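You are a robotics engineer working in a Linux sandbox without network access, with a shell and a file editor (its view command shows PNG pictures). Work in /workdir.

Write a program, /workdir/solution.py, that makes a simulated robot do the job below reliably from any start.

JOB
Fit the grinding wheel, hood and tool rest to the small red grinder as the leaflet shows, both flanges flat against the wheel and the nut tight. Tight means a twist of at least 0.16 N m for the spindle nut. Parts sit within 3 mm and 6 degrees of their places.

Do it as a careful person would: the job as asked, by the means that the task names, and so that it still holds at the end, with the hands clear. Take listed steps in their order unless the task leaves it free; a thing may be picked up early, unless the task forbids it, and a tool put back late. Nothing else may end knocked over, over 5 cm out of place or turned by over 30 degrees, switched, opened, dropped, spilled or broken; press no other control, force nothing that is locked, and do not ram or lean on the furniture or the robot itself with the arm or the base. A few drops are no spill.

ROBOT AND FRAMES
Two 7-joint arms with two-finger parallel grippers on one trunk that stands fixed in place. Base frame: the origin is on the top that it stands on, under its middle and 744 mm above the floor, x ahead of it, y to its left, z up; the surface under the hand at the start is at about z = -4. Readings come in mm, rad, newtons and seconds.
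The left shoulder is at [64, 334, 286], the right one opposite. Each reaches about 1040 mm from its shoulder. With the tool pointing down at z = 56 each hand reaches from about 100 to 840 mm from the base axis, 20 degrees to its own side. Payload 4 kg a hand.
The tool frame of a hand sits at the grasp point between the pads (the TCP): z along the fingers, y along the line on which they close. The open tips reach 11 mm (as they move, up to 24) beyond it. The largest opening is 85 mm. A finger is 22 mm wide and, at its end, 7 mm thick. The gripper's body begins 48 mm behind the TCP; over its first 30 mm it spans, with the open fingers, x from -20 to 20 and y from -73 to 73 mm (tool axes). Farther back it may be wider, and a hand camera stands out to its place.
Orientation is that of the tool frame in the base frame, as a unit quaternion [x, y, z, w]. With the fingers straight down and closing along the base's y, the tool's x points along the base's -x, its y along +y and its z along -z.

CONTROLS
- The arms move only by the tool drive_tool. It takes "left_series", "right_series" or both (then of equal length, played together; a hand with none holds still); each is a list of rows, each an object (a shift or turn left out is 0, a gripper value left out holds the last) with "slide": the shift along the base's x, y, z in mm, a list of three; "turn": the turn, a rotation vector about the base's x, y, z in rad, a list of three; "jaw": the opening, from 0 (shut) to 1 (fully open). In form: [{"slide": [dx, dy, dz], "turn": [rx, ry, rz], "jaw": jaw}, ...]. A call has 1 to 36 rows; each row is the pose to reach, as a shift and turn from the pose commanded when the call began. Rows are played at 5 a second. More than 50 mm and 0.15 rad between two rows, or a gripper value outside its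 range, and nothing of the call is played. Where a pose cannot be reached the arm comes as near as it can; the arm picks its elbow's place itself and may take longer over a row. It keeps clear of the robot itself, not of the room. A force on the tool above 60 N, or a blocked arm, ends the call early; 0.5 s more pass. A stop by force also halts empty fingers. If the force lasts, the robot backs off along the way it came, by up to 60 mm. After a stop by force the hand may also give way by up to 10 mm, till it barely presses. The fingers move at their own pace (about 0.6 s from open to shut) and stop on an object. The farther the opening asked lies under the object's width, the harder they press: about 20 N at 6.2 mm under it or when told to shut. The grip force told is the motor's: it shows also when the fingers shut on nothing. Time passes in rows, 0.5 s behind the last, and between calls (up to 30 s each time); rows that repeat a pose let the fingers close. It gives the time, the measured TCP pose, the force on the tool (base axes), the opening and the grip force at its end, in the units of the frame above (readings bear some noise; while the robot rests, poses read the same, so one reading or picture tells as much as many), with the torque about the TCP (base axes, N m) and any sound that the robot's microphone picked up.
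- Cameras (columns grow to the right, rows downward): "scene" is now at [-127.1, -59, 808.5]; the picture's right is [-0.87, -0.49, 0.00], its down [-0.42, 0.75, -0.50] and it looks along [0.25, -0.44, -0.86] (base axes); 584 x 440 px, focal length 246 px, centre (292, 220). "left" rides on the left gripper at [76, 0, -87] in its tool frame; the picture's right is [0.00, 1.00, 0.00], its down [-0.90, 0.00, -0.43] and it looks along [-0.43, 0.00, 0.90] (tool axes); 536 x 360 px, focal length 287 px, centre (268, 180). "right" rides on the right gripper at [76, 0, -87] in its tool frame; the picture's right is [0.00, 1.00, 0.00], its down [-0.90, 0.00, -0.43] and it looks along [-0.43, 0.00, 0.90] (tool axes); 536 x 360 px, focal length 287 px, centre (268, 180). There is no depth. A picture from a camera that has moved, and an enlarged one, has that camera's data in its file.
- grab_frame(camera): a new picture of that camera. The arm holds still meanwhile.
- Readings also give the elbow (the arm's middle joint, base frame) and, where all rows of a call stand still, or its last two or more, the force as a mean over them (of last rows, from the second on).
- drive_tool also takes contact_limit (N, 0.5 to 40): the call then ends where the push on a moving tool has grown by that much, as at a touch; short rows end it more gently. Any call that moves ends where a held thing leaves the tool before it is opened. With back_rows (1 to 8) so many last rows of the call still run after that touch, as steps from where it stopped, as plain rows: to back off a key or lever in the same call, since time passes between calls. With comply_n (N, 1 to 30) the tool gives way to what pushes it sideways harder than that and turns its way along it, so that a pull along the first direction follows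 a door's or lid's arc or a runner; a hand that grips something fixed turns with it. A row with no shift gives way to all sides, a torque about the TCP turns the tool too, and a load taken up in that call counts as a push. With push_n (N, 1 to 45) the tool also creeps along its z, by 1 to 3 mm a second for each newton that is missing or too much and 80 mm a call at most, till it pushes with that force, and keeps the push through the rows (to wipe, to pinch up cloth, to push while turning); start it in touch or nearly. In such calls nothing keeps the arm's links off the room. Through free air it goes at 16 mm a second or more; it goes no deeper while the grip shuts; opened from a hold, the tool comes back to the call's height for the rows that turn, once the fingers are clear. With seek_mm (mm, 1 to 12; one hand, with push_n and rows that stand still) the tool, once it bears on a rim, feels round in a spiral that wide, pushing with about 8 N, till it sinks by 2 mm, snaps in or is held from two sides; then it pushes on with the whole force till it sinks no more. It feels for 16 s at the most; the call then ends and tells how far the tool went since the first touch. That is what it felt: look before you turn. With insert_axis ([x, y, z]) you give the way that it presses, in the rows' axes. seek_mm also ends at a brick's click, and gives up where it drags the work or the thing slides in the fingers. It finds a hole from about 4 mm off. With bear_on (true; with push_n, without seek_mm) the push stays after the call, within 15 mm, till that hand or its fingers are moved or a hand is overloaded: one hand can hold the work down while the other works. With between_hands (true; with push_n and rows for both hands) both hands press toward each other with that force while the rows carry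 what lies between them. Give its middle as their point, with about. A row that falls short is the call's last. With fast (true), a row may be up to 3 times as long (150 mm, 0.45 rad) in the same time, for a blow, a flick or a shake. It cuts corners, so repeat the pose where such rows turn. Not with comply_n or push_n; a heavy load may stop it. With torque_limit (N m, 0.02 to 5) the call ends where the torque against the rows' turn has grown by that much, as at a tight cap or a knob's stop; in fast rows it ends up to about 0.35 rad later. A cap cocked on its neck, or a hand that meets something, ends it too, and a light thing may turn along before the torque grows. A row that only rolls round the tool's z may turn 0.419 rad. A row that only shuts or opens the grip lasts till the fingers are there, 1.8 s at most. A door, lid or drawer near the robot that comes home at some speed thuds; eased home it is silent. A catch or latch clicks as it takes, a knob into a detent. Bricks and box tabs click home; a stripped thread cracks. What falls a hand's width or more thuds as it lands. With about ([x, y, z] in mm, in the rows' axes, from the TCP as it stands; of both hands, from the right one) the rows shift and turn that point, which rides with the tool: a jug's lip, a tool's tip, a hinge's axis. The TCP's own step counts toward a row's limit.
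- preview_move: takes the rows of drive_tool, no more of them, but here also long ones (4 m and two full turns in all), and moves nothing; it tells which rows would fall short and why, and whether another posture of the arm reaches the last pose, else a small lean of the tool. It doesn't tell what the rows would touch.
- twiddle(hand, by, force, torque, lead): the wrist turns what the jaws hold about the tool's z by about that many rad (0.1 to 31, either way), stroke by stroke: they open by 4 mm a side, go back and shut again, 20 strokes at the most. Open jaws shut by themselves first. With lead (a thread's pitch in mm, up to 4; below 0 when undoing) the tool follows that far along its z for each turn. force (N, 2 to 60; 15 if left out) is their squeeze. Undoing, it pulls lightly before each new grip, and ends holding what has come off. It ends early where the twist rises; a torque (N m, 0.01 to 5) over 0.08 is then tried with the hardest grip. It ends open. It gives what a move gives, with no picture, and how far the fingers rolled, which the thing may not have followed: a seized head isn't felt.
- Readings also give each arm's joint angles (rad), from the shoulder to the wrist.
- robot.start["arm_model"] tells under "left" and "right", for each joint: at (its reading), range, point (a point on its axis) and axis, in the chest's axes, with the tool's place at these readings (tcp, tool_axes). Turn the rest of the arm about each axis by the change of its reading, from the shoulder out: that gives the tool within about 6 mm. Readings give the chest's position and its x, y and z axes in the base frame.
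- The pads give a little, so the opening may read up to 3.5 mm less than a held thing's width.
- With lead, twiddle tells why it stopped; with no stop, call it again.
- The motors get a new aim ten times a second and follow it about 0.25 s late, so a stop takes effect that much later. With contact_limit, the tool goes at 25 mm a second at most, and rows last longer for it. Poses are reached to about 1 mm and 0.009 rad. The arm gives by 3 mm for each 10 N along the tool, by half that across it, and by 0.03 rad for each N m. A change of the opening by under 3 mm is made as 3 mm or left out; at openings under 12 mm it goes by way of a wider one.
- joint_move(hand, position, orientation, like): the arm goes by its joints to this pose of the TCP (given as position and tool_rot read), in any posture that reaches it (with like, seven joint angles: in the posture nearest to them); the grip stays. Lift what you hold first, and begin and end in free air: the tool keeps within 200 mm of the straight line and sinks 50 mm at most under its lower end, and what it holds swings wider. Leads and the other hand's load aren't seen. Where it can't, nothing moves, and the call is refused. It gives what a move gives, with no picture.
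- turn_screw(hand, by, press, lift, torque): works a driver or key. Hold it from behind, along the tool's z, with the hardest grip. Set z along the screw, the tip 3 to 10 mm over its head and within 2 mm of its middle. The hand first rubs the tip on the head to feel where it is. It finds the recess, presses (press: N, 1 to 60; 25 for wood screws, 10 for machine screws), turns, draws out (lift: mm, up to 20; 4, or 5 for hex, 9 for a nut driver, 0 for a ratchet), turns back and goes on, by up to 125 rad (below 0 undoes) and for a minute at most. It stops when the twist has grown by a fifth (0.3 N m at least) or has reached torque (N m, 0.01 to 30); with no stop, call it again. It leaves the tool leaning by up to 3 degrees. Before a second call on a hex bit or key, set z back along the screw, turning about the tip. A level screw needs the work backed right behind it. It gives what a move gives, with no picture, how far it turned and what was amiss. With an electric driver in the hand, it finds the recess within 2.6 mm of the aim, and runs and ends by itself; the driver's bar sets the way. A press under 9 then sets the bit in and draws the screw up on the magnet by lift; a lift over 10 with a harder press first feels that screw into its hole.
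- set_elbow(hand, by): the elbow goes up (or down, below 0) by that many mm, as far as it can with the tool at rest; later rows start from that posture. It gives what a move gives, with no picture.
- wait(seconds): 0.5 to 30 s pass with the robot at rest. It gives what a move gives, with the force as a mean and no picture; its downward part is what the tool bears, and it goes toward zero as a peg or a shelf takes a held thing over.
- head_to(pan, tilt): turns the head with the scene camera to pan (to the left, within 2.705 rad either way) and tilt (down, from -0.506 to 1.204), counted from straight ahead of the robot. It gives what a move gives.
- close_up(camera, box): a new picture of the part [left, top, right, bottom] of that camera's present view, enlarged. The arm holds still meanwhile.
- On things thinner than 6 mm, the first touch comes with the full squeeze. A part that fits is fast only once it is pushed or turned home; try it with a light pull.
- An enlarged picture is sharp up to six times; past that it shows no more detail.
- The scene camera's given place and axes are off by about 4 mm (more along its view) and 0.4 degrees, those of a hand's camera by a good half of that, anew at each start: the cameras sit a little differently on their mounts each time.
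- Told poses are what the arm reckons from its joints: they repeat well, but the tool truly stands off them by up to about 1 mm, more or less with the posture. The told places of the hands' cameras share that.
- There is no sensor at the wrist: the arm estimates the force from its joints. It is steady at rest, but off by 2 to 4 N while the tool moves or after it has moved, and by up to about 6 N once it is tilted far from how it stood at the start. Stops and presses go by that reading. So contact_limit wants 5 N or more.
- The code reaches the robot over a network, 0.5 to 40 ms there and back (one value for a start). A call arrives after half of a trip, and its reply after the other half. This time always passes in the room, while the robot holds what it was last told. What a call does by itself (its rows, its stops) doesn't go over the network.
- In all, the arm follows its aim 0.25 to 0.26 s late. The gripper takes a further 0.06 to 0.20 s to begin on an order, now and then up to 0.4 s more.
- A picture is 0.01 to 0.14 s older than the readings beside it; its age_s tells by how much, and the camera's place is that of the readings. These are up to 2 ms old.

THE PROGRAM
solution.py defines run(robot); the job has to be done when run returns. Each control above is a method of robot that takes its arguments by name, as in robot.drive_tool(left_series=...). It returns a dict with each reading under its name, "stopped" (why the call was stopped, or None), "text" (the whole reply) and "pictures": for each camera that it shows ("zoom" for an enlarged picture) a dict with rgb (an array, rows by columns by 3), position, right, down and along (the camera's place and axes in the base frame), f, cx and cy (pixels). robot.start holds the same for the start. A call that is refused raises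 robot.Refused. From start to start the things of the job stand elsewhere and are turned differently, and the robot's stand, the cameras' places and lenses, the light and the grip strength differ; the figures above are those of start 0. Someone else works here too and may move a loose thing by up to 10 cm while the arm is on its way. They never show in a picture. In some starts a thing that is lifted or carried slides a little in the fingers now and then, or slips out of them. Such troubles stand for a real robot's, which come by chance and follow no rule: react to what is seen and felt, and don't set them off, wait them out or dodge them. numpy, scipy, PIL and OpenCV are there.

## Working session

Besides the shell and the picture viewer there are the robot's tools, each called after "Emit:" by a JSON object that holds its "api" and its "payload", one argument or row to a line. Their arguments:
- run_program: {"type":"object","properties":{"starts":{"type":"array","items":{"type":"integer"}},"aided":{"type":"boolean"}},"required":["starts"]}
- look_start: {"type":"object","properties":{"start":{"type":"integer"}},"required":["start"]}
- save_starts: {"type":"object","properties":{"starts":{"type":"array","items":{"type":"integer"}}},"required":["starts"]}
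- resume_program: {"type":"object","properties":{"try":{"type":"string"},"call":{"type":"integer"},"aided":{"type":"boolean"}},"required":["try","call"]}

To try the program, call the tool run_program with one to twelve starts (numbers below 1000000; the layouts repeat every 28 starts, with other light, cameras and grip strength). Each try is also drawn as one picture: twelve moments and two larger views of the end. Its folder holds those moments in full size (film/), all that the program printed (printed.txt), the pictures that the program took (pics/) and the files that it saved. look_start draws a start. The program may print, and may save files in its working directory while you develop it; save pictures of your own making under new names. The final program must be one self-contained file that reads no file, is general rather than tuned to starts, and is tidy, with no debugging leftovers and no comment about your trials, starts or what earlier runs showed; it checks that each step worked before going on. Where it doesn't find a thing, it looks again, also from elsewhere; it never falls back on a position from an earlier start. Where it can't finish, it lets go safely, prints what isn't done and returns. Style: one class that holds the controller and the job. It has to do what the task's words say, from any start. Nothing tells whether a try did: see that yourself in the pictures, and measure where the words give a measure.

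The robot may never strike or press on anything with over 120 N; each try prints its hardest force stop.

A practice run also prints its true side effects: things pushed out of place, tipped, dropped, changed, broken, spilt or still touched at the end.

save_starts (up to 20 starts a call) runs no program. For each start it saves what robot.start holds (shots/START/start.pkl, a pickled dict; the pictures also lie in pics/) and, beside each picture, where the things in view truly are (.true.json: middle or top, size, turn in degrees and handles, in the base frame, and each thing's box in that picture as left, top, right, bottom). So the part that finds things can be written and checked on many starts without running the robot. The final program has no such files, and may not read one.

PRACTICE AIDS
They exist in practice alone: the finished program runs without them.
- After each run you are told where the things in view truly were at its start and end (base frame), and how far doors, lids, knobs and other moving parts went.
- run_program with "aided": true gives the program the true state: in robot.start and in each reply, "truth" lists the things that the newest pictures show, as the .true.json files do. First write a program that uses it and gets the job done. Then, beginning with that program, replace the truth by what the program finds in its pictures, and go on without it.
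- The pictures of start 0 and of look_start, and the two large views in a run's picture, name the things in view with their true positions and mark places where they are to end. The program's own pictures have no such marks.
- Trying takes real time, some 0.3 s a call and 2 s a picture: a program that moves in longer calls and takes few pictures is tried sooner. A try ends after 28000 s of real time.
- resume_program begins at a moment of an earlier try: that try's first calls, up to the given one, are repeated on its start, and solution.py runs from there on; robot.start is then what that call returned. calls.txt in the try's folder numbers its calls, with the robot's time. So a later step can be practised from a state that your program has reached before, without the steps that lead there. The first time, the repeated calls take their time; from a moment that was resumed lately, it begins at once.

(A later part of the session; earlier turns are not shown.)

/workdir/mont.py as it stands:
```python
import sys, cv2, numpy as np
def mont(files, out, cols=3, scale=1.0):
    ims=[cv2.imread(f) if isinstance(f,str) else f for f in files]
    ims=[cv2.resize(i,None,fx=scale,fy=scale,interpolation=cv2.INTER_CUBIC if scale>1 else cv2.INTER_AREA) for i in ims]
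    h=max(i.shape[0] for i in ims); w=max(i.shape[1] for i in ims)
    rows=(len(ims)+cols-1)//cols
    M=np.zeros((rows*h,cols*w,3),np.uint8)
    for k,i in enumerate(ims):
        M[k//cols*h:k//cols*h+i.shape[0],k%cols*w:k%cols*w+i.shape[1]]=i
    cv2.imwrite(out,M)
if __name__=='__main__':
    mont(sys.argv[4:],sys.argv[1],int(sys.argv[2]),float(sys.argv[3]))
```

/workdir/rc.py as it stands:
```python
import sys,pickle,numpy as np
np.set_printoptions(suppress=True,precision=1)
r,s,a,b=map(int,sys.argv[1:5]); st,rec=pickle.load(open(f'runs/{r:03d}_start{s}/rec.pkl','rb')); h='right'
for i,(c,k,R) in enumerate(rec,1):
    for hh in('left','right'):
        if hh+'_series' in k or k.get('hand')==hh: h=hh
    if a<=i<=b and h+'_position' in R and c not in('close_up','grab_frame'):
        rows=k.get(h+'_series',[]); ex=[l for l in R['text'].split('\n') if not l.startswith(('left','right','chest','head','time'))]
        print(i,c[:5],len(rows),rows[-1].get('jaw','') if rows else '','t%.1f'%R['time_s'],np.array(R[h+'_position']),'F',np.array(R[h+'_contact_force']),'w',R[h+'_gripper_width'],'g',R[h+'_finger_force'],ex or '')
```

```bash
cd /workdir && cat lg.sh ov.py && sed -n 268,350p runs/060_start136/log.txt | cut -c1-170
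```

```text
#!/bin/bash
# lg.sh RUN START FROMCALL TOCALL [exclude-regex]
awk -v a=$3 -v b=$4 '$1~/^[0-9]+$/ && $1+0>=a && $1+0<=b' runs/$(printf %03d $((10#$1)))_start$2/log.txt | grep -Ev "${5:-  fit|  text|search}" | sed 's/  */ /g; s/k1.000//' | cut -c1-${W:-170}
import pickle,sys,glob,cv2,numpy as np
from mont import mont
# ov.py RUN:START:n,n,n ...
ims=[]
for a in sys.argv[1:]:
    r,s,ns=a.split(':'); d=f'runs/{int(r):03d}_start{s}'
    for n in ns.split(','):
        if n[0]=='p':
            rec=pickle.load(open(d+'/rec.pkl','rb'))[1]; k=sum(1 for c in rec[:int(n[1:])] if c[2].get('pictures'))
        f=glob.glob(sorted(glob.glob(d+'/pics/*.png'),key=lambda p:int(p.split('/')[-1].split('_')[0]))[k-1-sum(1 for c in rec if c[2].get('pictures'))] if n[0]=='p' else f'{d}/film/{int(n[1:]):02d}_*' if n[0]=='f' else f'{d}/o{int(n):03d}_*')[0]; im=cv2.imread(f)
        parts=[cv2.resize(im,(536,360))] if n[0] in 'pf' else np.split(im,im.shape[1]//536,1)
        for p in parts:
            p=p.copy(); cv2.putText(p,f'{s}:{n}',(3,14),0,.5,(0,255,255)); ims.append(p)
mont(ims,'tmp/m.png',min(3,len(ims)) if len(ims)!=4 else 2,1)
 508   706 note nut [ 175.1 -622.6   95.3] y-92.8 t0.0 k0.963 ERR [0.1 0.4 0.3] true [175.0, -623.0, 95.0] yaw -3.0 tilt 90
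 508   706 PLAN hood right final w12 c0.9 tips [ 0.  84.   1.3] z [ 0.  -0.3 -1. ] x [ 0.   1.  -0.3] tilts 13 15
 512   714   travel right [ 227.8 -131.4  215.1] tilt 0.22 [-0.   0.3  0.9  2.  -0.1  1.1  0.7] plan [0.8 0.2 0.  2.  0.1 1.1 0.4]
 513   714   fit 101 sight_hood share 0.89 180 [ 116.5 -164.6   60.3] y-73.7 t2.5 k0.963 f524 score 0.89
 513   714 sight hood [ 116.5 -164.6   60.3] y-73.7 t2.5 k0.963 ERR [ 0.6 -0.4  2.7] true [137.0, -158.0, 68.0] yaw -74.0 tilt 3
 515   716   fit 102 sight_hood share 0.86 94 [ 117.4 -164.    60.3] y-73.8 t2.6 k0.963 f418 score 0.86
 515   716 sight hood [ 117.4 -164.    60.3] y-73.8 t2.6 k0.963 ERR [1.5 0.2 2.7] true [137.0, -158.0, 68.0] yaw -74.0 tilt 3
 522   727 DROP hood [ 329.4 -277.7  152.7]
 524   730 !! travel the hood has slipped 
 524   730 PRINT the hood has slipped
 531   737   travel right [ 323.2 -288.4  357.3] tilt 0.06 [-0.4 -0.2  0.4  1.8  0.1  1.4  0.1] plan [ 0.2 -0.2  0.   1.8 -0.   1.4  0.2]
 532   737   search 4.9s ['0.73', '0.53', '0.53', '0.44', '0.42']
 533   737   search 0.4s ['0.50', '0.47', '0.47', '0.39', '0.37']
 533   737   search 1.7s ['0.61', '0.58', '0.53', '0.53', '0.51']
 533   737   fit 103 close_hood share 0.43 157 [ 314.6 -286.1  142.7] y104.4 t18.0 k0.963 f524 res 0.39 ERR [102.1  -9.1 130.7] true [189.0, -283.0, 14.0] yaw -128.0 tilt
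 534   737   search 0.4s ['0.65', '0.58', '0.49', '0.48', '0.48']
 534   737   search 1.8s ['0.74', '0.72', '0.71', '0.69', '0.68']
 534   737   fit 104 close_hood share 0.55 216 [ 185.1 -259.6   19. ] y-146.5 t90.0 k0.963 f728 res 0.84 ERR [ 0.7 -0.5  5. ] true [189.0, -283.0, 14.0] yaw -128.0 tilt 9
 538   757   travel right [ 191.4 -257.   202.7] tilt 0.33 [ 0.2  0.   0.6  2.3 -0.1  1.2 -2.5] plan [ 0.7  0.  -0.   2.3 -0.1  1.1 -2.5]
 540   757   search 0.4s ['0.51', '0.48', '0.39', '0.36', '0.35']
 540   757   search 1.8s ['0.61', '0.61', '0.58', '0.55', '0.53']
 540   757   fit 105 close_hood share 0.72 200 [ 183.1 -257.4   22.5] y-155.2 t85.9 k0.963 f448 res 0.86 ERR [-1.9  1.6  9. ] true [189.0, -283.0, 14.0] yaw -128.0 tilt 9
 540   757   fit 106 second_look_hood share 0.59 412 [ 184.1 -259.7   15.8] y-132.8 t88.0 k0.963 f448 min 0.85 ERR [-0.3 -0.6  2.3] true [189.0, -283.0, 14.0] yaw -128.0 
 540   757 note hood [ 184.1 -259.7   15.8] y-132.8 t88.0 k0.963 ERR [-0.3 -0.6  2.3] true [189.0, -283.0, 14.0] yaw -128.0 tilt 90
 540   757 PLAN hood right REGRASP [ 351.6 -203.    14.4] y-135.0 t90.0 k1.000 w12 c1.7 tips [ 10.6  79.5 -21.2] z [1.  0.  0.3] x [ 0.3  0.  -1. ] tilts 17 15
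 544   779   travel right [ 282.3 -288.5  152.4] tilt 0.30 [ 0.2  0.3  0.1  2.2 -0.1  1.  -0.2] plan [ 0.3  0.3  0.   2.2 -0.1  1.  -0.2]
 545   779   fit 107 sight_hood share 0.61 194 [ 186.4 -259.    15.8] y-96.4 t88.7 k0.963 f683 score 0.61
 545   779 sight hood [ 186.4 -259.    15.8] y-96.4 t88.7 k0.963 ERR [2.1 0.2 2.5] true [189.0, -283.0, 14.0] yaw -128.0 tilt 90
 547   781   fit 108 sight_hood share 0.70 99 [ 186.3 -258.7   15.8] y-92.3 t89.3 k0.963 f529 score 0.70
 547   781 sight hood [ 186.3 -258.7   15.8] y-92.3 t89.3 k0.963 ERR [2.  0.5 2.2] true [189.0, -283.0, 14.0] yaw -128.0 tilt 90
 551   787 DROP hood [ 252.9 -308.1   54.9]
 553   789 !! take the hood has slipped 
 553   789 PRINT the hood has slipped
 560   796   travel right [ 191.6 -221.8  357.3] tilt 0.06 [ 0.3 -0.4  0.2  2.   0.1  1.5 -1.1] plan [ 0.6 -0.4  0.   2.   0.1  1.5 -1. ]
 561   796   search 5.3s ['0.67', '0.47', '0.45', '0.44', '0.43']
 562   796   search 0.5s ['0.66', '0.60', '0.55', '0.55', '0.51']
 562   796   search 2.0s ['0.71', '0.71', '0.70', '0.69', '0.68']
 562   796   fit 109 close_hood share 0.76 213 [ 164.6 -266.8   15.8] y-119.7 t76.2 k0.963 f657 res 0.83 ERR [-1.2 -0.1  4.5] true [179.0, -287.0, 14.0] yaw -103.0 tilt 9
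 563   796   search 0.5s ['0.48', '0.41', '0.32', '0.28', '0.28']
 563   796   search 2.0s ['0.52', '0.48', '0.47', '0.45', '0.45']
 563   796   fit 110 close_hood share 0.53 203 [ 370.3 -498.3   88.6] y171.2 t48.6 k0.963 f897 res 0.28 ERR [ 191.  -235.1   69.7] true [179.0, -287.0, 14.0] yaw -103.0 t
 567   819   travel right [ 208.5 -328.3  209.9] tilt 0.18 [-0.7 -0.1  0.7  2.3  0.1  1.1  2. ] plan [ 0.  -0.1  0.   2.3 -0.   1.1  2.1]
 569   819   search 0.4s ['0.65', '0.61', '0.53', '0.46', '0.41']
 569   819   search 1.7s ['0.75', '0.67', '0.67', '0.67', '0.66']
 569   819   fit 111 close_hood share 0.79 259 [ 163.8 -266.9   16.6] y-122.1 t89.6 k0.963 f468 res 0.88 ERR [-1.   0.4  2.7] true [179.0, -287.0, 14.0] yaw -103.0 tilt 9
 569   819   fit 112 second_look_hood share 0.64 480 [ 163.8 -267.2   17.3] y-127.7 t89.2 k0.963 f468 min 0.68 ERR [-1.   0.2  3.4] true [179.0, -287.0, 14.0] yaw -103.0 
 569   819 note hood [ 163.8 -267.2   17.3] y-127.7 t89.2 k0.963 ERR [-1.   0.2  3.4] true [179.0, -287.0, 14.0] yaw -103.0 tilt 90
 569   819 PLAN hood right REGRASP [ 349.9 -217.6   14.4] y-45.0 t90.0 k1.000 w12 c2.2 tips [  3.5  79.5 -20.5] z [0.7 0.  0.7] x [ 0.7  0.  -0.7] tilts 46 45
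 573   841   travel right [ 299.9 -196.9  120.7] tilt 0.80 [ 0.1  1.1  1.1  1.7 -0.7  1.8  0.6] plan [ 0.7  0.8  0.   1.7 -0.2  1.4 -0.2]
 574   841   fit 113 sight_hood share 0.64 165 [ 165.7 -266.2   16.3] y49.6 t90.8 k0.963 f1018 score 0.64
 574   841 sight hood [ 165.7 -266.2   16.3] y49.6 t90.8 k0.963 ERR [1.1 1.2 2.3] true [179.0, -287.0, 14.0] yaw -103.0 tilt 90
 576   842   fit 114 sight_hood share 0.72 150 [ 165.2 -266.6   15.6] y66.9 t90.9 k0.963 f804 score 0.72
 576   842 sight hood [ 165.2 -266.6   15.6] y66.9 t90.9 k0.963 ERR [0.5 0.7 1.4] true [179.0, -287.0, 14.0] yaw -103.0 tilt 90
 584   859   travel right [ 379.3 -134.9   57.7] tilt 0.79 [ 0.9  0.8  0.3  2.  -1.1  1.1 -0.2] plan [ 1.1  0.8  0.   2.1 -1.   0.9 -0.3]
 585   863   text drive_tool ["stopped in row 16 (right hand): the force on the tool changed by as much as was asked; the commanded pose now lies on the row's line, as fa
 588   866 PLAN hood right REGRASP [ 427.7 -126.4  -12.1] y-45.0 t44.0 k1.000 w20 c4.5 tips [-10.1 -16.4  59.3] z [ 0.9 -0.5 -0.1] x [0.5 0.8 0.2] tilts 30 65
 592   883   travel right [ 444.4 -228.5  160.5] tilt 0.52 [ 0.3  0.7  0.   1.4 -0.1  1.5 -0.2] plan [ 0.3  0.7 -0.   1.4 -0.1  1.5 -0.2]
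 593   883   fit 115 sight_hood share 0.72 244 [ 350.4 -217.2   16.5] y58.8 t90.1 k0.963 f629 score 0.72
 593   883 sight hood [ 350.4 -217.2   16.5] y58.8 t90.1 k0.963 ERR [ 0.9 -0.   2.6] true [372.0, -208.0, 14.0] yaw -27.0 tilt 90
 595   884   fit 116 sight_hood share 0.77 216 [ 350.3 -217.3   15.9] y87.4 t90.3 k0.963 f437 score 0.77
 595   884 sight hood [ 350.3 -217.3   15.9] y87.4 t90.3 k0.963 ERR [ 0.8 -0.2  2. ] true [372.0, -208.0, 14.0] yaw -27.0 tilt 90
 604   905   travel right [ 373.2 -137.7   59.3] tilt 1.15 [ 1.5  1.1 -0.4  1.7 -0.5  1.2  1.9] plan [ 1.2  1.1  0.   1.7 -0.8  1.4  2.2]
 605   909   text drive_tool ["stopped in row 16 (right hand): the force on the tool changed by as much as was asked; the commanded pose now lies on the row's line, as fa
 608   912 PLAN hood right final w12 c0.9 tips [ 0.  84.   1.3] z [ 0.  -0.3 -1. ] x [ 0.   1.  -0.3] tilts 29 15
 612   919   travel right [ 417.2 -136.7  184.2] tilt 0.50 [-0.5  0.3  1.   2.3 -0.5  0.2  0.1] plan [ 1.   0.2 -0.8  2.3  1.1  0.5 -1.5]
 613   919   fit 117 sight_hood share 0.56 273 [ 423.6 -129.5  -10. ] y-44.0 t44.3 k0.963 f526 score 0.56
 613   919 sight hood [ 423.6 -129.5  -10. ] y-44.0 t44.3 k0.963 ERR [ 0.2 -1.5  4.3] true [431.0, -122.0, 8.0] yaw -44.0 tilt 44
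 615   921   fit 118 sight_hood share 0.84 139 [ 423.6 -127.2  -10.1] y-43.9 t44.8 k0.963 f419 score 0.84
 615   921 sight hood [ 423.6 -127.2  -10.1] y-43.9 t44.8 k0.963 ERR [0.5 0.2 4.2] true [431.0, -122.0, 8.0] yaw -44.0 tilt 44
 621   933   jm right fold [461.3 -98.3 250.1] [ 0.3  0.2 -0.   2.   0.6  0.6 -0.9] [ 0.3  0.2  0.   2.   0.5  0.6 -0.9]
 626   946   travel right [ 265.3 -602.5  167.1] tilt 0.26 [-0.3  0.4 -0.6  1.9  0.   1.  -0.9] plan [-0.8  0.4 -0.   1.9 -0.2  1.  -0.6]
 628   946   fit 119 measure_held_hood share 0.37 56 [ 176.2 -598.8  142.1] y-92.6 t0.3 k0.963 f424 score 0.78
 628   946   fit 120 measure_held_hood share 0.40 33 [ 215.1 -598.9  216.9] y-92.4 t63.4 k0.963 f424 score 1.00
 628   946 !! measure_held the hood is the wrong way round in the fingers 
 628   946 PRINT the hood is the wrong way round in the fingers
 634   977   text drive_tool ['heard: thud', 'stopped in row 12 (right hand): the held thing left the tool; the commanded pose is now the measured one']
 634   977 !! travel the hood has slipped 
 634   977 PRINT the hood has slipped
 635   978   text drive_tool ['heard: thud, thud']
 636   979   text drive_tool ['heard: thud']
 644  1011   travel right [ -24.7 -498.6  360.1] tilt 0.36 [-2.6 -0.2  0.   2.   0.3  1.6 -2.1] plan [-2.6 -0.2  0.   2.   0.3  1.6 -2.1]
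 645  1011   search 5.6s ['0.29', '0.25', '0.24', '0.24', '0.23']
 646  1011   search 0.4s ['0.06', '0.05', '0.05', '0.05', '0.01']
```

```bash
cd /workdir && cat src/f_grasp.py src/c_kit.py
```

```text
# ---------------------------------------------------------------- ways to hold the parts
# A pinch is the pose of the finger tips, with z back along the fingers, the width between them and a cost.

Grasp = collections.namedtuple("Grasp", "tool width cost")
Plan = collections.namedtuple("Plan", "hand grasp start goal final")
ROLLS = (0, *np.outer((0.15, 0.3, 0.5, 0.75, 1.05, 1.4, 1.75, 2.1, 2.45, 2.8), (-1, 1)).ravel(), np.pi)
APPROACH = np.array([shift(z=-back) for back in (130, 45, 0)])
ACROSS = turn(np.pi / 2 * Z)
PLAY = 10


def by_corner(x, lean):
    """Finger tips that slant to a round part's axis, with their leading corner at x."""
    return shift(x, 0, 8 * (lean - 0.8)) @ turn(lean * Y) @ shift(x=11)


def ring_pinches(name, size):
    part = PARTS[name]
    free = min((BOARD + part.radius - part.pocket[3]) * size - 2.4, 8)
    square = [(shift(x=out) @ turn(lean * Y) @ shift(z=-over), part.width, (out / 11) ** 2 + (8 - over) / 6)
              for out in (0, 3, 6, 9, 11) for lean in (0, -0.2, 0.2, -0.4, 0.4) for over in {8, free, 0.7 * free}]
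    pinches = square + [(ABOUT_FACE @ tips, width, cost + 2) for tips, width, cost in square if "flange" in name]
    rim = min(np.abs(part.faces)) * size
    for flip, face in zip((ABOUT_FACE, ALONE), part.faces):
        bites = [(-rim - 2.5, part.width, 1.5), (1.1 - rim, part.width, 1.2 + 2 / rim)]
        bites.append((rim + 1.1, 24.2, 2.3) if abs(face) * size > rim + 4 else (max(rim - 6, -rim), part.width, 2.3))
        if "flange" in name or flip is ALONE:
            pinches += [(flip @ by_corner(x, lean), width, cost)
                        for x, width, cost in bites for lean in (0.55, 0.8, 1.05, 1.28)]
    return pinches


def wheel_pinches(size):
    """By its faces; or, for a wheel that lies, between its rim and its bore."""
    return ([(flip @ shift(z=out * size) @ ACROSS, 16, (out - 30) / 10)
             for out in (30, 44) for flip in (ALONE, ABOUT_FACE)]
            + [(shift(y=side * size) @ by_corner(8 * size - 5, 0.8), 53, 2) for side in (-36, 36)])


def site_pinches(sites, size):
    """From all round each site, which is a pose with y along the closing line, a width and a cost."""
    return [(rigid(sized(size) @ site) @ turn(angle * Y) @ shift(aside, 0, -depth) @ flip, width,
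             cost + abs(aside) / 30 + (17 - depth) ** 2 / 200)
            for site, width, cost in sites for angle in np.arange(24) * np.pi / 12
            for aside in (0, -6, 6) for depth in (5, 11, 17) for flip in (ALONE, ABOUT_FACE)]


HOOD_SITES = ([(shift(0, SOCKET_Y, 8) @ ACROSS, 12, 0), (shift(0, SOCKET_Y, -25), 12, 1.5)]
              + [(turn(angle * X) @ shift(y=71) @ ACROSS, 32, 1 + angle) for angle in (0.5, 0.9, 1.3)]
              + [(turn(angle * X) @ shift(x, y), width, 2 + angle) for angle in (0.4, 1.1, 1.8)
                 for x, y, width in ((14, 72.1, 3.8), (-15, 63.8, 20.5))])
REST_SITES = ([(shift(z=-4) @ ACROSS, 48, 0), (shift(0, -10, -3) @ ACROSS @ turn(np.pi / 24 * Y), 48, 0.5)]
              + [(shift(x, 0, -4), 32, 0.4 + abs(x) / 20) for x in (0, -19, 19)]
              + [(shift(0, 0.5, -40) @ side, 12, 1) for side in (ALONE, ACROSS)]
              + [(shift(x, y, -5) @ turn(np.pi / 2 * X), 10, 1.5) for x, y in ((0, 10), (-17, 3), (17, 3))])


@functools.lru_cache(None)
def grasps(name, size):
    """Ways to hold a part, with the tool's pose given in the part's frame."""
    if name in STACK:
        pinches = wheel_pinches(size) if name == "wheel" else ring_pinches(name, size)
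    else:
        pinches = site_pinches(HOOD_SITES if name == "hood" else REST_SITES, size)
    if name == "hood":  # its shell would hide the peg from a camera on that side
        pinches = [(tips, width, cost + (tips[1, 0] < 0)) for tips, width, cost in pinches]
    found = [Grasp(tips @ DOWN @ shift(z=-tip_reach(width * size)), width * size, cost)
             for tips, width, cost in pinches]
    points = size * PARTS[name].model["edge"][:, :3]

    def clear(grasp):
        x, _, z = carry(inverse(grasp.tool), points).T
        return (z > -42 - (np.abs(x) - 45).clip(0)).all() and all(
            gaps(fingers(grasp.width + play), grasp.tool, points).min() > 1.4 for play in (4, PLAY))

    return found if name in STACK else list(filter(clear, found))


def likenesses(name, pose):
    """The poses in which a part looks the same as in this one, the upright ones first."""
    if name not in STACK:
        return np.array([rigid(pose)])
    level = rigid(pose) @ turn(np.arctan2(-pose[2, 1], pose[2, 2]) * X)
    flips = [ALONE] if "flange" in name else [ALONE, ABOUT_FACE]
    return np.array([level @ flip @ turn(roll * X) for roll in ROLLS for flip in flips])


def attitudes(name, tumbled=False):
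    """But for its heading: the usual ways a part rests, the steady ones first; or else all ways it may lean."""
    if name in STACK:
        leans = (0, 0.2, 0.45, 0.8, 1.2, 1.57) if tumbled else (0, 0.9, 1.57)
        return [turn(lean * Y) for lean in (*leans, *np.negative(leans[1:] if "flange" in name else ()))]
    if tumbled:
        return [turn(lean * Y) @ turn(roll * X) for lean in np.linspace(-np.pi / 2, np.pi / 2, 7)
                for roll in np.linspace(0, 2 * np.pi, int(11.5 * np.cos(lean)) + 1, endpoint=False)]
    if name == "hood":
        return [turn(spin) for spin in (0.768 * X, 1.57 * Y, -1.57 * Y, 0 * X, -2.4 * X)]
    return [turn(spin) for spin in (0 * X, 1.35 * X, -1.35 * X, 1.17 * Y, -1.17 * Y, -3 * X)]


def standing(model, attitude):
    """The pose in which a model in this attitude stands on z = 0, with its middle over the origin."""
    middle, low = carry(attitude, model["middle"]), carry(attitude, model["edge"][:, :3]).min(0)
    return shift(-middle[0], -middle[1], -low[2]) @ attitude


# ---------------------------------------------------------------- the kit, at its nominal size
# The grinder's frame has its origin in the spindle's shoulder, x out along the spindle and z up.
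# Every part's frame lies parallel to it once the part is fitted.

SPINDLE_HEIGHT, SPINDLE_RADIUS, THREAD_START, SPINDLE_END = 100.0, 6.35, 64.5, 67.3
SOCKET_X, SOCKET_Y, SOCKET_TOP, PEG_DEPTH, PLATE_TOP, BOARD = 32.0, 82.5, -31.5, 23.0, -93.0, 9.0
WORKPLACE = [(SOCKET_X, -SOCKET_Y, -30), (SOCKET_X, SOCKET_Y, -30), (40, 0, 7)]


def grinder_model():
    pieces = cone(0, SPINDLE_RADIUS, 48, SPINDLE_RADIUS, 2) + ring(48, SPINDLE_RADIUS, 1.5)
    pieces += drum(48, SPINDLE_RADIUS, THREAD_START, SPINDLE_RADIUS)
    pieces += cone(THREAD_START, 5, SPINDLE_END, 5, 1) + ring(SPINDLE_END, 5, 1) + disc(-12, 0, 9.5, 2)
    pieces += cone(-26, 22.1, -12, 19.05, 2) + ring(-12, 19.05, 3) + ring(-26, 22.1, 3)
    pieces += cone(-39.5, 46, -26, 22.1, 5) + drum(-48, 50.2, -39.5, 46)
    pieces += cone(-190, 50.2, -48, 50.2, 6) + drum(-208, 45, -190, 50.2)
    pieces += block((-170, -39, PLATE_TOP), (-60, 39, -30)) + block((-28, -8, 22), (-12, 8, 40))
    for y in (-SOCKET_Y, SOCKET_Y):
        pieces += box((SOCKET_X - 11, y - 11, PLATE_TOP), (SOCKET_X + 11, y + 11, SOCKET_TOP), 3)
        pieces += oblong(SOCKET_X, y, SOCKET_TOP, 7.7, 7.7, 2)
    pieces += oblong(-75.75, 0, PLATE_TOP, 135.25, 94.8, 6)
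    pieces += block((-211, -94.8, -SPINDLE_HEIGHT), (59.5, 94.8, PLATE_TOP))
    pieces += paint("red", (-180, -140, -100, -55), (-30, 30), [0]) + paint("red", [-20], [0], [0])
    return model_of(pieces + paint("grey", (10, 50), (-55, 0, 55), [PLATE_TOP]))


def bored(pieces, faces, bore):
    return model_of(pieces + ring(faces[0], bore, 1.2) + ring(faces[1], bore, 1.2))


def flange_model(hub_side):
    pieces = disc(-2.5, 2.5, 24, 2) + disc(*sorted((2.5 * hub_side, 7.5 * hub_side)), 12.1, 1.5)
    return bored(pieces + paint("yellow", [0], (-12, 12), (-12, 12)), (-2.5 * hub_side, 7.5 * hub_side), 7.3)


def hood_model():
    span = (0.012, 2.176)
    pieces = ring(-16, 74, 3, span) + ring(16, 74, 3, span) + ring(-16, 56.8, 3, span)
    for angle in span:
        out = np.array([0, np.cos(angle), np.sin(angle)])
        pieces += line(74 * out - 16 * X, 74 * out + 16 * X, 2) + line(74 * out - 16 * X, 57 * out - 16 * X, 3)
    cuts = np.linspace(*span, 17)
    for start, end in zip(cuts, cuts[1:]):
        out = np.array([0, np.cos((start + end) / 2), np.sin((start + end) / 2)])
        pieces += paint("red", [0], [73 * out[1]], [73 * out[2]])
        for inner, x in ((71, 16), (57.1, -14)):
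            pieces.append(("solid", np.array([
                [*out, 73.75], [*-out, -inner], [-1, 0, 0, 16], [1, 0, 0, x],
                [0, np.sin(start), -np.cos(start), 0.04], [0, -np.sin(end), np.cos(end), 0.04]])))
    return model_of(pieces + box((-6, SOCKET_Y - 6, -54.5), (6, SOCKET_Y + 6, 13), 3))


def rest_model():
    profile = [(-16, -10), (16, -10), (16, 0), (-13.2, 0), (-13.2, 4.8), (-16, 4.8)]
    pieces = block((-24, -16, -10), (24, 16, 0)) + block((-24, -16, 0), (24, -13.2, 4.8))
    for x in (-24, 24):
        pieces += loop([(x, *corner) for corner in profile], 2)
    for corner in profile:
        pieces += line((-24, *corner), (24, *corner), 2)
    return model_of(pieces + box((-6, -5.5, -53), (6, 6.5, -9), 2) + paint("grey", (-17, 0, 17), (-9, 9), [-5]))


def leaflet_model():
    def face(x, rise):
        return x, 147 * rise - 96, 263 * rise + 2

    pieces = loop([face(-210, 0), face(210, 0), face(210, 1), face(-210, 1)], 10)
    for rise in (0.31, 0.605, 0.895):
        pieces += line(face(-200, rise), face(200, rise), 20)
    for x, rise in ((-100, 0.025), (0, 0.31), (100, 0.31)):
        pieces += line(face(x, rise), face(x, 0.895), 20)
    for _, y, z in (face(0, rise) for rise in np.linspace(0.1, 0.8, 5)):
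        pieces += paint("printed", np.linspace(-170, 170, 5), [y], [z]) + paint("pale", (-203, 203), [y], [z])
    (_, planes), corners = block((-210, -96, 0), (210, 96, 265))
    return model_of(pieces + [("solid", np.vstack([planes, [0, -0.873, 0.488, 84.7]])), corners])


GRINDER = grinder_model()
COLLAR = bored(disc(-6.75, 6.75, 11.5, 1.2) + paint("grey", [0], (-6, 6), (-6, 6)), (-6.75, 6.75), 7.3)
BUSH = bored(disc(-7, 7, 9.8, 1.2) + ring(-7.8, 9, 1.2) + ring(7.8, 9, 1.2) + drum(-7.8, 9, 7.8, 9)
             + paint("green", [0], (-5, 5), (-5, 5)), (-7.8, 7.8), 7.3)
NUT = bored(cone(-5.5, 16.8, 5.5, 16.8, 1.5) + ring(-5.5, 16.7, 4) + ring(5.5, 16.7, 4)
            + drum(-6.5, 15.8, 6.5, 15.8) + ring(-6.5, 15.8, 1.5) + ring(6.5, 15.8, 1.5)
            + paint("grey", [0], (-8, 8), (-8, 8)), (-6.5, 6.5), 6.25)
WHEEL = bored(cone(-8, 62.3, 8, 62.3, 1.2) + ring(-8, 62.3, 4) + ring(8, 62.3, 4)
              + paint("pale", [0], (-37, 37), (-37, 37)), (-8, 8), 10.5)
HOLDER = model_of(box((-75, -40, 0), (75, 40, BOARD), 4) + box((-61, -11, BOARD), (-39, 11, 34), 3)
                  + box((39, -11, BOARD), (61, 11, 34), 3))
LEAFLET = leaflet_model()

# A part: its model, where it sits on the grinder, how wide it is between the fingers, and for those
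# that go on the spindle their radius, their faces and their pocket (middle, half length, half width, top).
Part = collections.namedtuple("Part", "model seat width radius faces pocket", defaults=[None] * 3)
PARTS = {
    "collar": Part(COLLAR, (6.75, 0, 0), 23, 11.5, (-6.75, 6.75), (-124.3, 11.3, 14, 13.8)),
    "inner flange": Part(flange_model(-1), (21, 0, 0), 48, 24, (-7.5, 2.5), (-79.9, 7, 24, 19)),
    "bush": Part(BUSH, (31.3, 0, 0), 19.6, 9.8, (-7.8, 7.8), (-35, 12.1, 12.6, 13.1)),
    "wheel": Part(WHEEL, (31.5, 0, 0), 16, 62.5, (-8, 8), (115.5, 12.5, 53, 32)),
    "outer flange": Part(flange_model(1), (42.5, 0, 0), 48, 24, (-2.5, 7.5), (15.2, 7, 24, 19)),
    "nut": Part(NUT, (57, 0, 0), 34, 17, (-6.5, 6.5), (60.5, 11.1, 18.1, 15.7)),
    "hood": Part(hood_model(), (SOCKET_X, 0, 0), 32),
    "tool rest": Part(rest_model(), (SOCKET_X, -SOCKET_Y - 0.5, -1.5), 48),
}
STACK = [name for name, part in PARTS.items() if part.pocket]


def rack_model():
    pieces = box((-150, -55, 0), (150, 55, BOARD), 8)
    pieces += paint("yellow", np.linspace(-135, 135, 6), (-42, 42), [BOARD])
    for x, half_x, half_y, top in (PARTS[name].pocket for name in STACK):
        pieces += oblong(x, 0, top, half_x, half_y, 6) + block((x - half_x, -half_y, 0), (x + half_x, half_y, top))
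    return model_of(pieces)


def in_rack(name):
    return shift(PARTS[name].pocket[0], 0, BOARD + PARTS[name].radius)


RACK = rack_model()
```

```bash
cd /workdir && python ov.py 60:136:119,120,p627,p615 && python rc.py 60 136 612 637 | cut -c1-220
```

```text
612 drive 1  t919.2 [ 417.  -137.2  184.5] F [ 1.4 -1.4  0. ] w 84.6 g 0.0 
614 drive 3 0.2536250544566209 t920.6 [ 446.  -115.4  109.4] F [ 0.6 -1.5 -0.6] w 21.4 g 0.0 
616 drive 1 0.2536250544566209 t921.4 [ 447.4 -116.3  109.8] F [ 1.1 -0.3  0.8] w 21.4 g 0.0 
617 drive 2  t923.7 [461.2 -98.   70.1] F [ 1.3 -1.6  0.7] w 21.4 g 0.0 
618 drive 1 0.0 t924.6 [460.3 -98.5  69.7] F [ 1.4 -2.   0.1] w 11.7 g 38.8 
619 drive 5  t926.1 [461.2 -98.  102.3] F [ 1.  -0.7 -0.9] w 11.7 g 38.7 
620 drive 11  t928.8 [461.1 -98.3 250.1] F [ 1.6 -2.  -0.8] w 11.7 g 39.4 
621 joint 0  t933.3 [460.9 -98.1 250.1] F [ 2.2 -1.  -1. ] w 11.7 g 39.1 
622 drive 1  t934.2 [460.7 -98.2 249.7] F [ 2.3 -1.2 -0.9] w 11.7 g 39.1 
623 set_e 0  t935.0 [460.7 -98.2 249.7] F [ 2.1 -1.2 -1. ] w 11.7 g 39.1 
624 drive 36  t942.8 [ 368.6 -524.9  169.6] F [ 1.1 -0.2 -0.3] w 12.1 g 38.6 
625 drive 11  t945.5 [ 265.  -602.4  167. ] F [ 1.4 -0.1 -1.3] w 12.1 g 38.8 
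626 drive 1  t946.2 [ 265.3 -602.2  166.5] F [ 1.6  0.3 -1.1] w 12.1 g 38.7 
629 drive 6  t951.2 [ 264.6 -602.2  246. ] F [ 1.4 -1.6 -2.6] w 12.1 g 39.4 
630 set_e 0  t952.0 [ 264.8 -602.3  245.8] F [ 1.5 -1.5 -2.4] w 12.1 g 38.7 
631 drive 36  t959.7 [ 123.  -555.4  200.8] F [ 2.7 -2.3  0.2] w 12.1 g 38.4 
632 drive 36  t967.4 [  46.4 -502.3  213.7] F [ 3.2 -1.8  2.4] w 12.1 g 38.9 
633 drive 30  t973.9 [  10.7 -495.5  245.6] F [ 4.3 -1.8  0.6] w 12.1 g 38.8 
634 drive 12  t977.0 [  10.9 -495.1   80.2] F [ 4.2 -0.9  0.3] w 0.0 g 31.8 ['heard: thud', 'stopped in row 12 (right hand): the held thing left the tool; the commanded pose is now the measured one']
635 drive 1  t977.7 [  10.9 -495.    80.1] F [ 4.2 -0.9  0.2] w 0.0 g 31.6 ['heard: thud, thud']
636 drive 1 0.11764705882352941 t978.9 [  10.9 -495.    80.1] F [ 4.1 -1.   0.2] w 10.1 g 0.1 ['heard: thud']
637 drive 5  t980.4 [  11.6 -540.1   78.6] F [ 3.1 -0.8  1.1] w 10.1 g 0.0 
```

View /workdir/tmp/m.png

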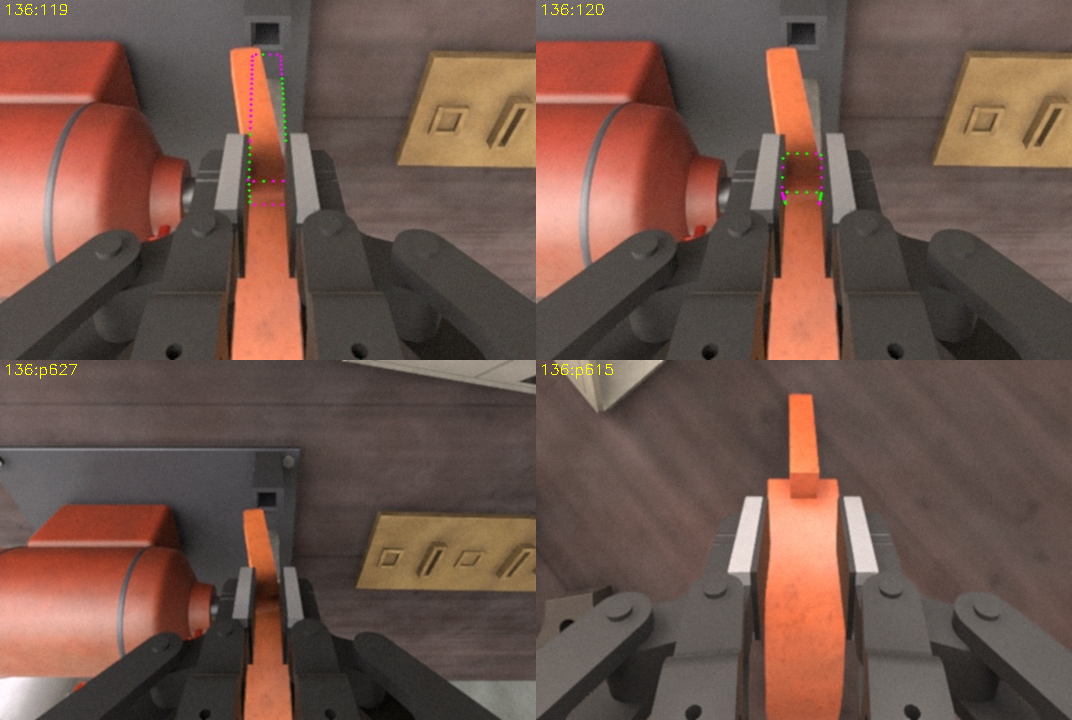

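```bash
cd /workdir && W=200 ./lg.sh 60 74 236 258 'search'; ls runs/060_start74/film; python ov.py 60:74:p256,p250,f11,f12; grep -B3 STAGED runs/060_start74/log.txt | cut -c1-200
```

```text
 238 348 DROP bush [223.7 65.3 115. ]
 240 350 !! travel the bush has slipped 
 240 350 PRINT the bush has slipped
 247 357 travel left [224.9 76.1 147.4] tilt 0.06 [-0.7 0.2 -0.3 2.2 0.1 0.6 0.5] plan [-1. 0.2 0. 2.2 -0.1 0.6 0.7]
 249 357 fit 60 close_bush share 0.59 192 [215.8 71.5 55.3] y-87.8 t17.7 k0.970 f893 res 0.04 ERR [-67.2 -60.5 40.3] true [283.0, 132.0, 15.0] yaw 146.0 tilt 90
 250 357 fit 61 close_bush share 0.82 190 [284.1 131.2 16.3] y55.5 t14.1 k0.970 f1433 res 0.99 ERR [ 1.1 -0.8 1.3] true [283.0, 132.0, 15.0] yaw 146.0 tilt 90
 255 375 travel left [278.4 126.5 131.7] tilt 0.06 [-0.9 0.3 0.1 2.2 0.1 0.7 -1.6] plan [-0.8 0.3 -0. 2.2 0.1 0.6 -1.7]
 257 375 fit 62 close_bush share 0.75 189 [283.1 131.8 16.3] y55.0 t23.4 k0.970 f1210 res 1.00 ERR [ 0.1 -0.2 1.3] true [283.0, 132.0, 15.0] yaw 146.0 tilt 90
 257 375 fit 63 second_look_bush share 0.52 380 [283.2 131.8 16.3] y-124.7 t3.7 k0.970 f1210 min 0.99 ERR [ 0.2 -0.2 1.3] true [283.0, 132.0, 15.0] yaw 146.0 tilt 90
 257 375 note bush [283.2 131.8 16.3] y-124.7 t3.7 k0.970 ERR [ 0.2 -0.2 1.3] true [283.0, 132.0, 15.0] yaw 146.0 tilt 90
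 257 375 !! plan neither hand can take the bush to its place 
 257 375 PRINT neither hand can take the bush to its place
00_0s.png
01_39s.png
02_69s.png
03_113s.png
04_166s.png
05_231s.png
06_290s.png
07_402s.png
08_554s.png
09_727s.png
10_807s.png
11_918s.png
  92   142 note rack [216.4 -67.3  -2.7] y-87.4 t0.0 k0.970 ERR [ 0.4 -0.3 -0.2] true [216.0, -67.0, 13.0] yaw -87.0 tilt 0
  96   156   travel left [  78.1 -220.6  260. ] tilt 0.76 [-0.5  0.7 -1.2  1.9  0.4  0.4  0.5] plan [-1.2  0.3  0.   1.9 -1.1  0.6  1.8]
  97   158   jm left _sv2 [  78.1 -220.6  200. ] [-0.7  1.  -0.8  2.  -0.2 -0.1  1.2] [-0.6  0.7 -0.9  2.  -0.1  0.2  1. ]
  98   160 STAGED [ 0.7  1.  -0.8  2.  -0.  -0.1  1.1]
 100   166   jm left fold [  78.1 -220.6  249.9] [-1.2  0.4  0.   1.9 -1.1  0.6  1.8] [-1.2  0.4 -0.1  1.9 -1.1  0.6  1.8]
 104   172   travel left [300. 100. 300.] tilt 0.00 [-1.4  0.1  0.7  1.8 -0.   1.3 -0.7] plan [-0.8  0.1  0.   1.8 -0.   1.3 -0.8]
 104   172 STAGED [ 1.4  0.1  0.7  1.8 -0.   1.3 -0.7]Traceback (most recent call last):
  File "/workdir/ov.py", line 10, in <module>
    f=glob.glob(sorted(glob.glob(d+'/pics/*.png'),key=lambda p:int(p.split('/')[-1].split('_')[0]))[k-1-sum(1 for c in rec if c[2].get('pictures'))] if n[0]=='p' else f'{d}/film/{int(n[1:]):02d}_*' if n[0]=='f' else f'{d}/o{int(n):03d}_*')[0]; im=cv2.imread(f)
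      ~~~~~~~~~~~~~~~~~~~~~~~~~~~~~~~~~~~~~~~~~~~~~~~~~~~~~~~~~~~~~~~~~~~~~~~~~~~~~~~~~~~~~~~~~~~~~~~~~~~~~~~~~~~~~~~~~~~~~~~~~~~~~~~~~~~~~~~~~~~~~~~~~~~~~~~~~~~~~~~~~~~~~~~~~~~~~~~~~~~~~~~~~~~~~~~~~~~~~~~~~~~~~~~~~~~~~~~~~~~~~~~~~~~~~~~~~^^^
IndexError: list index out of range
```

View /workdir/tmp/m.png

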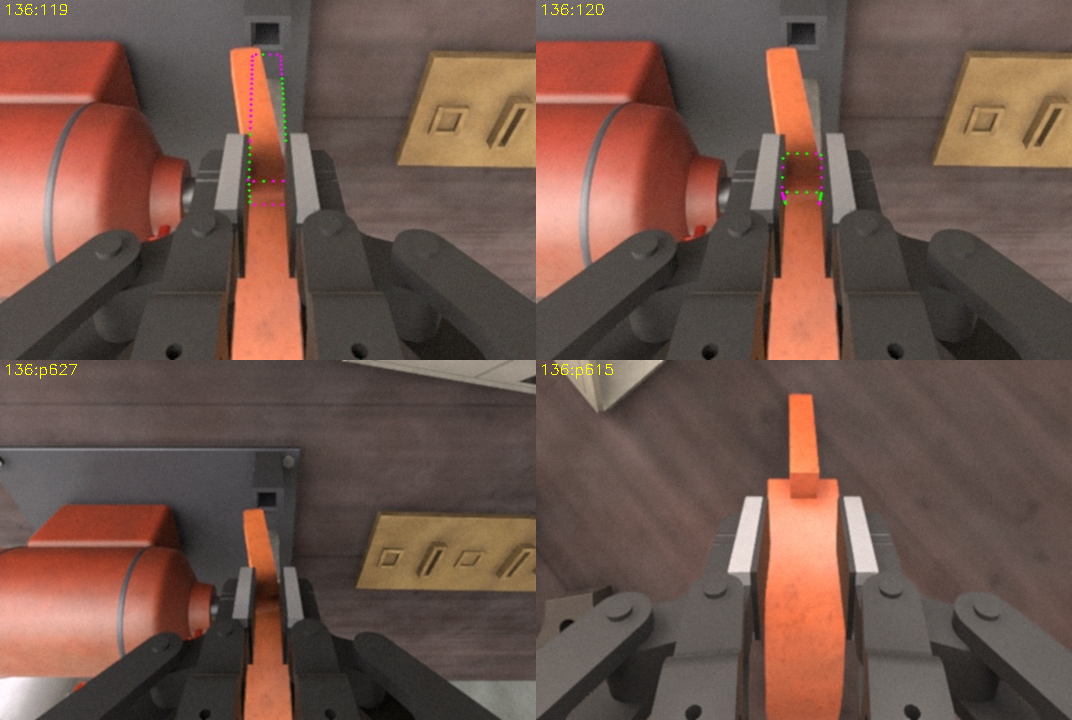

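```bash
cd /workdir && python ov.py 60:74:p256,p257,p248,f7
```

```text
(no output)
```

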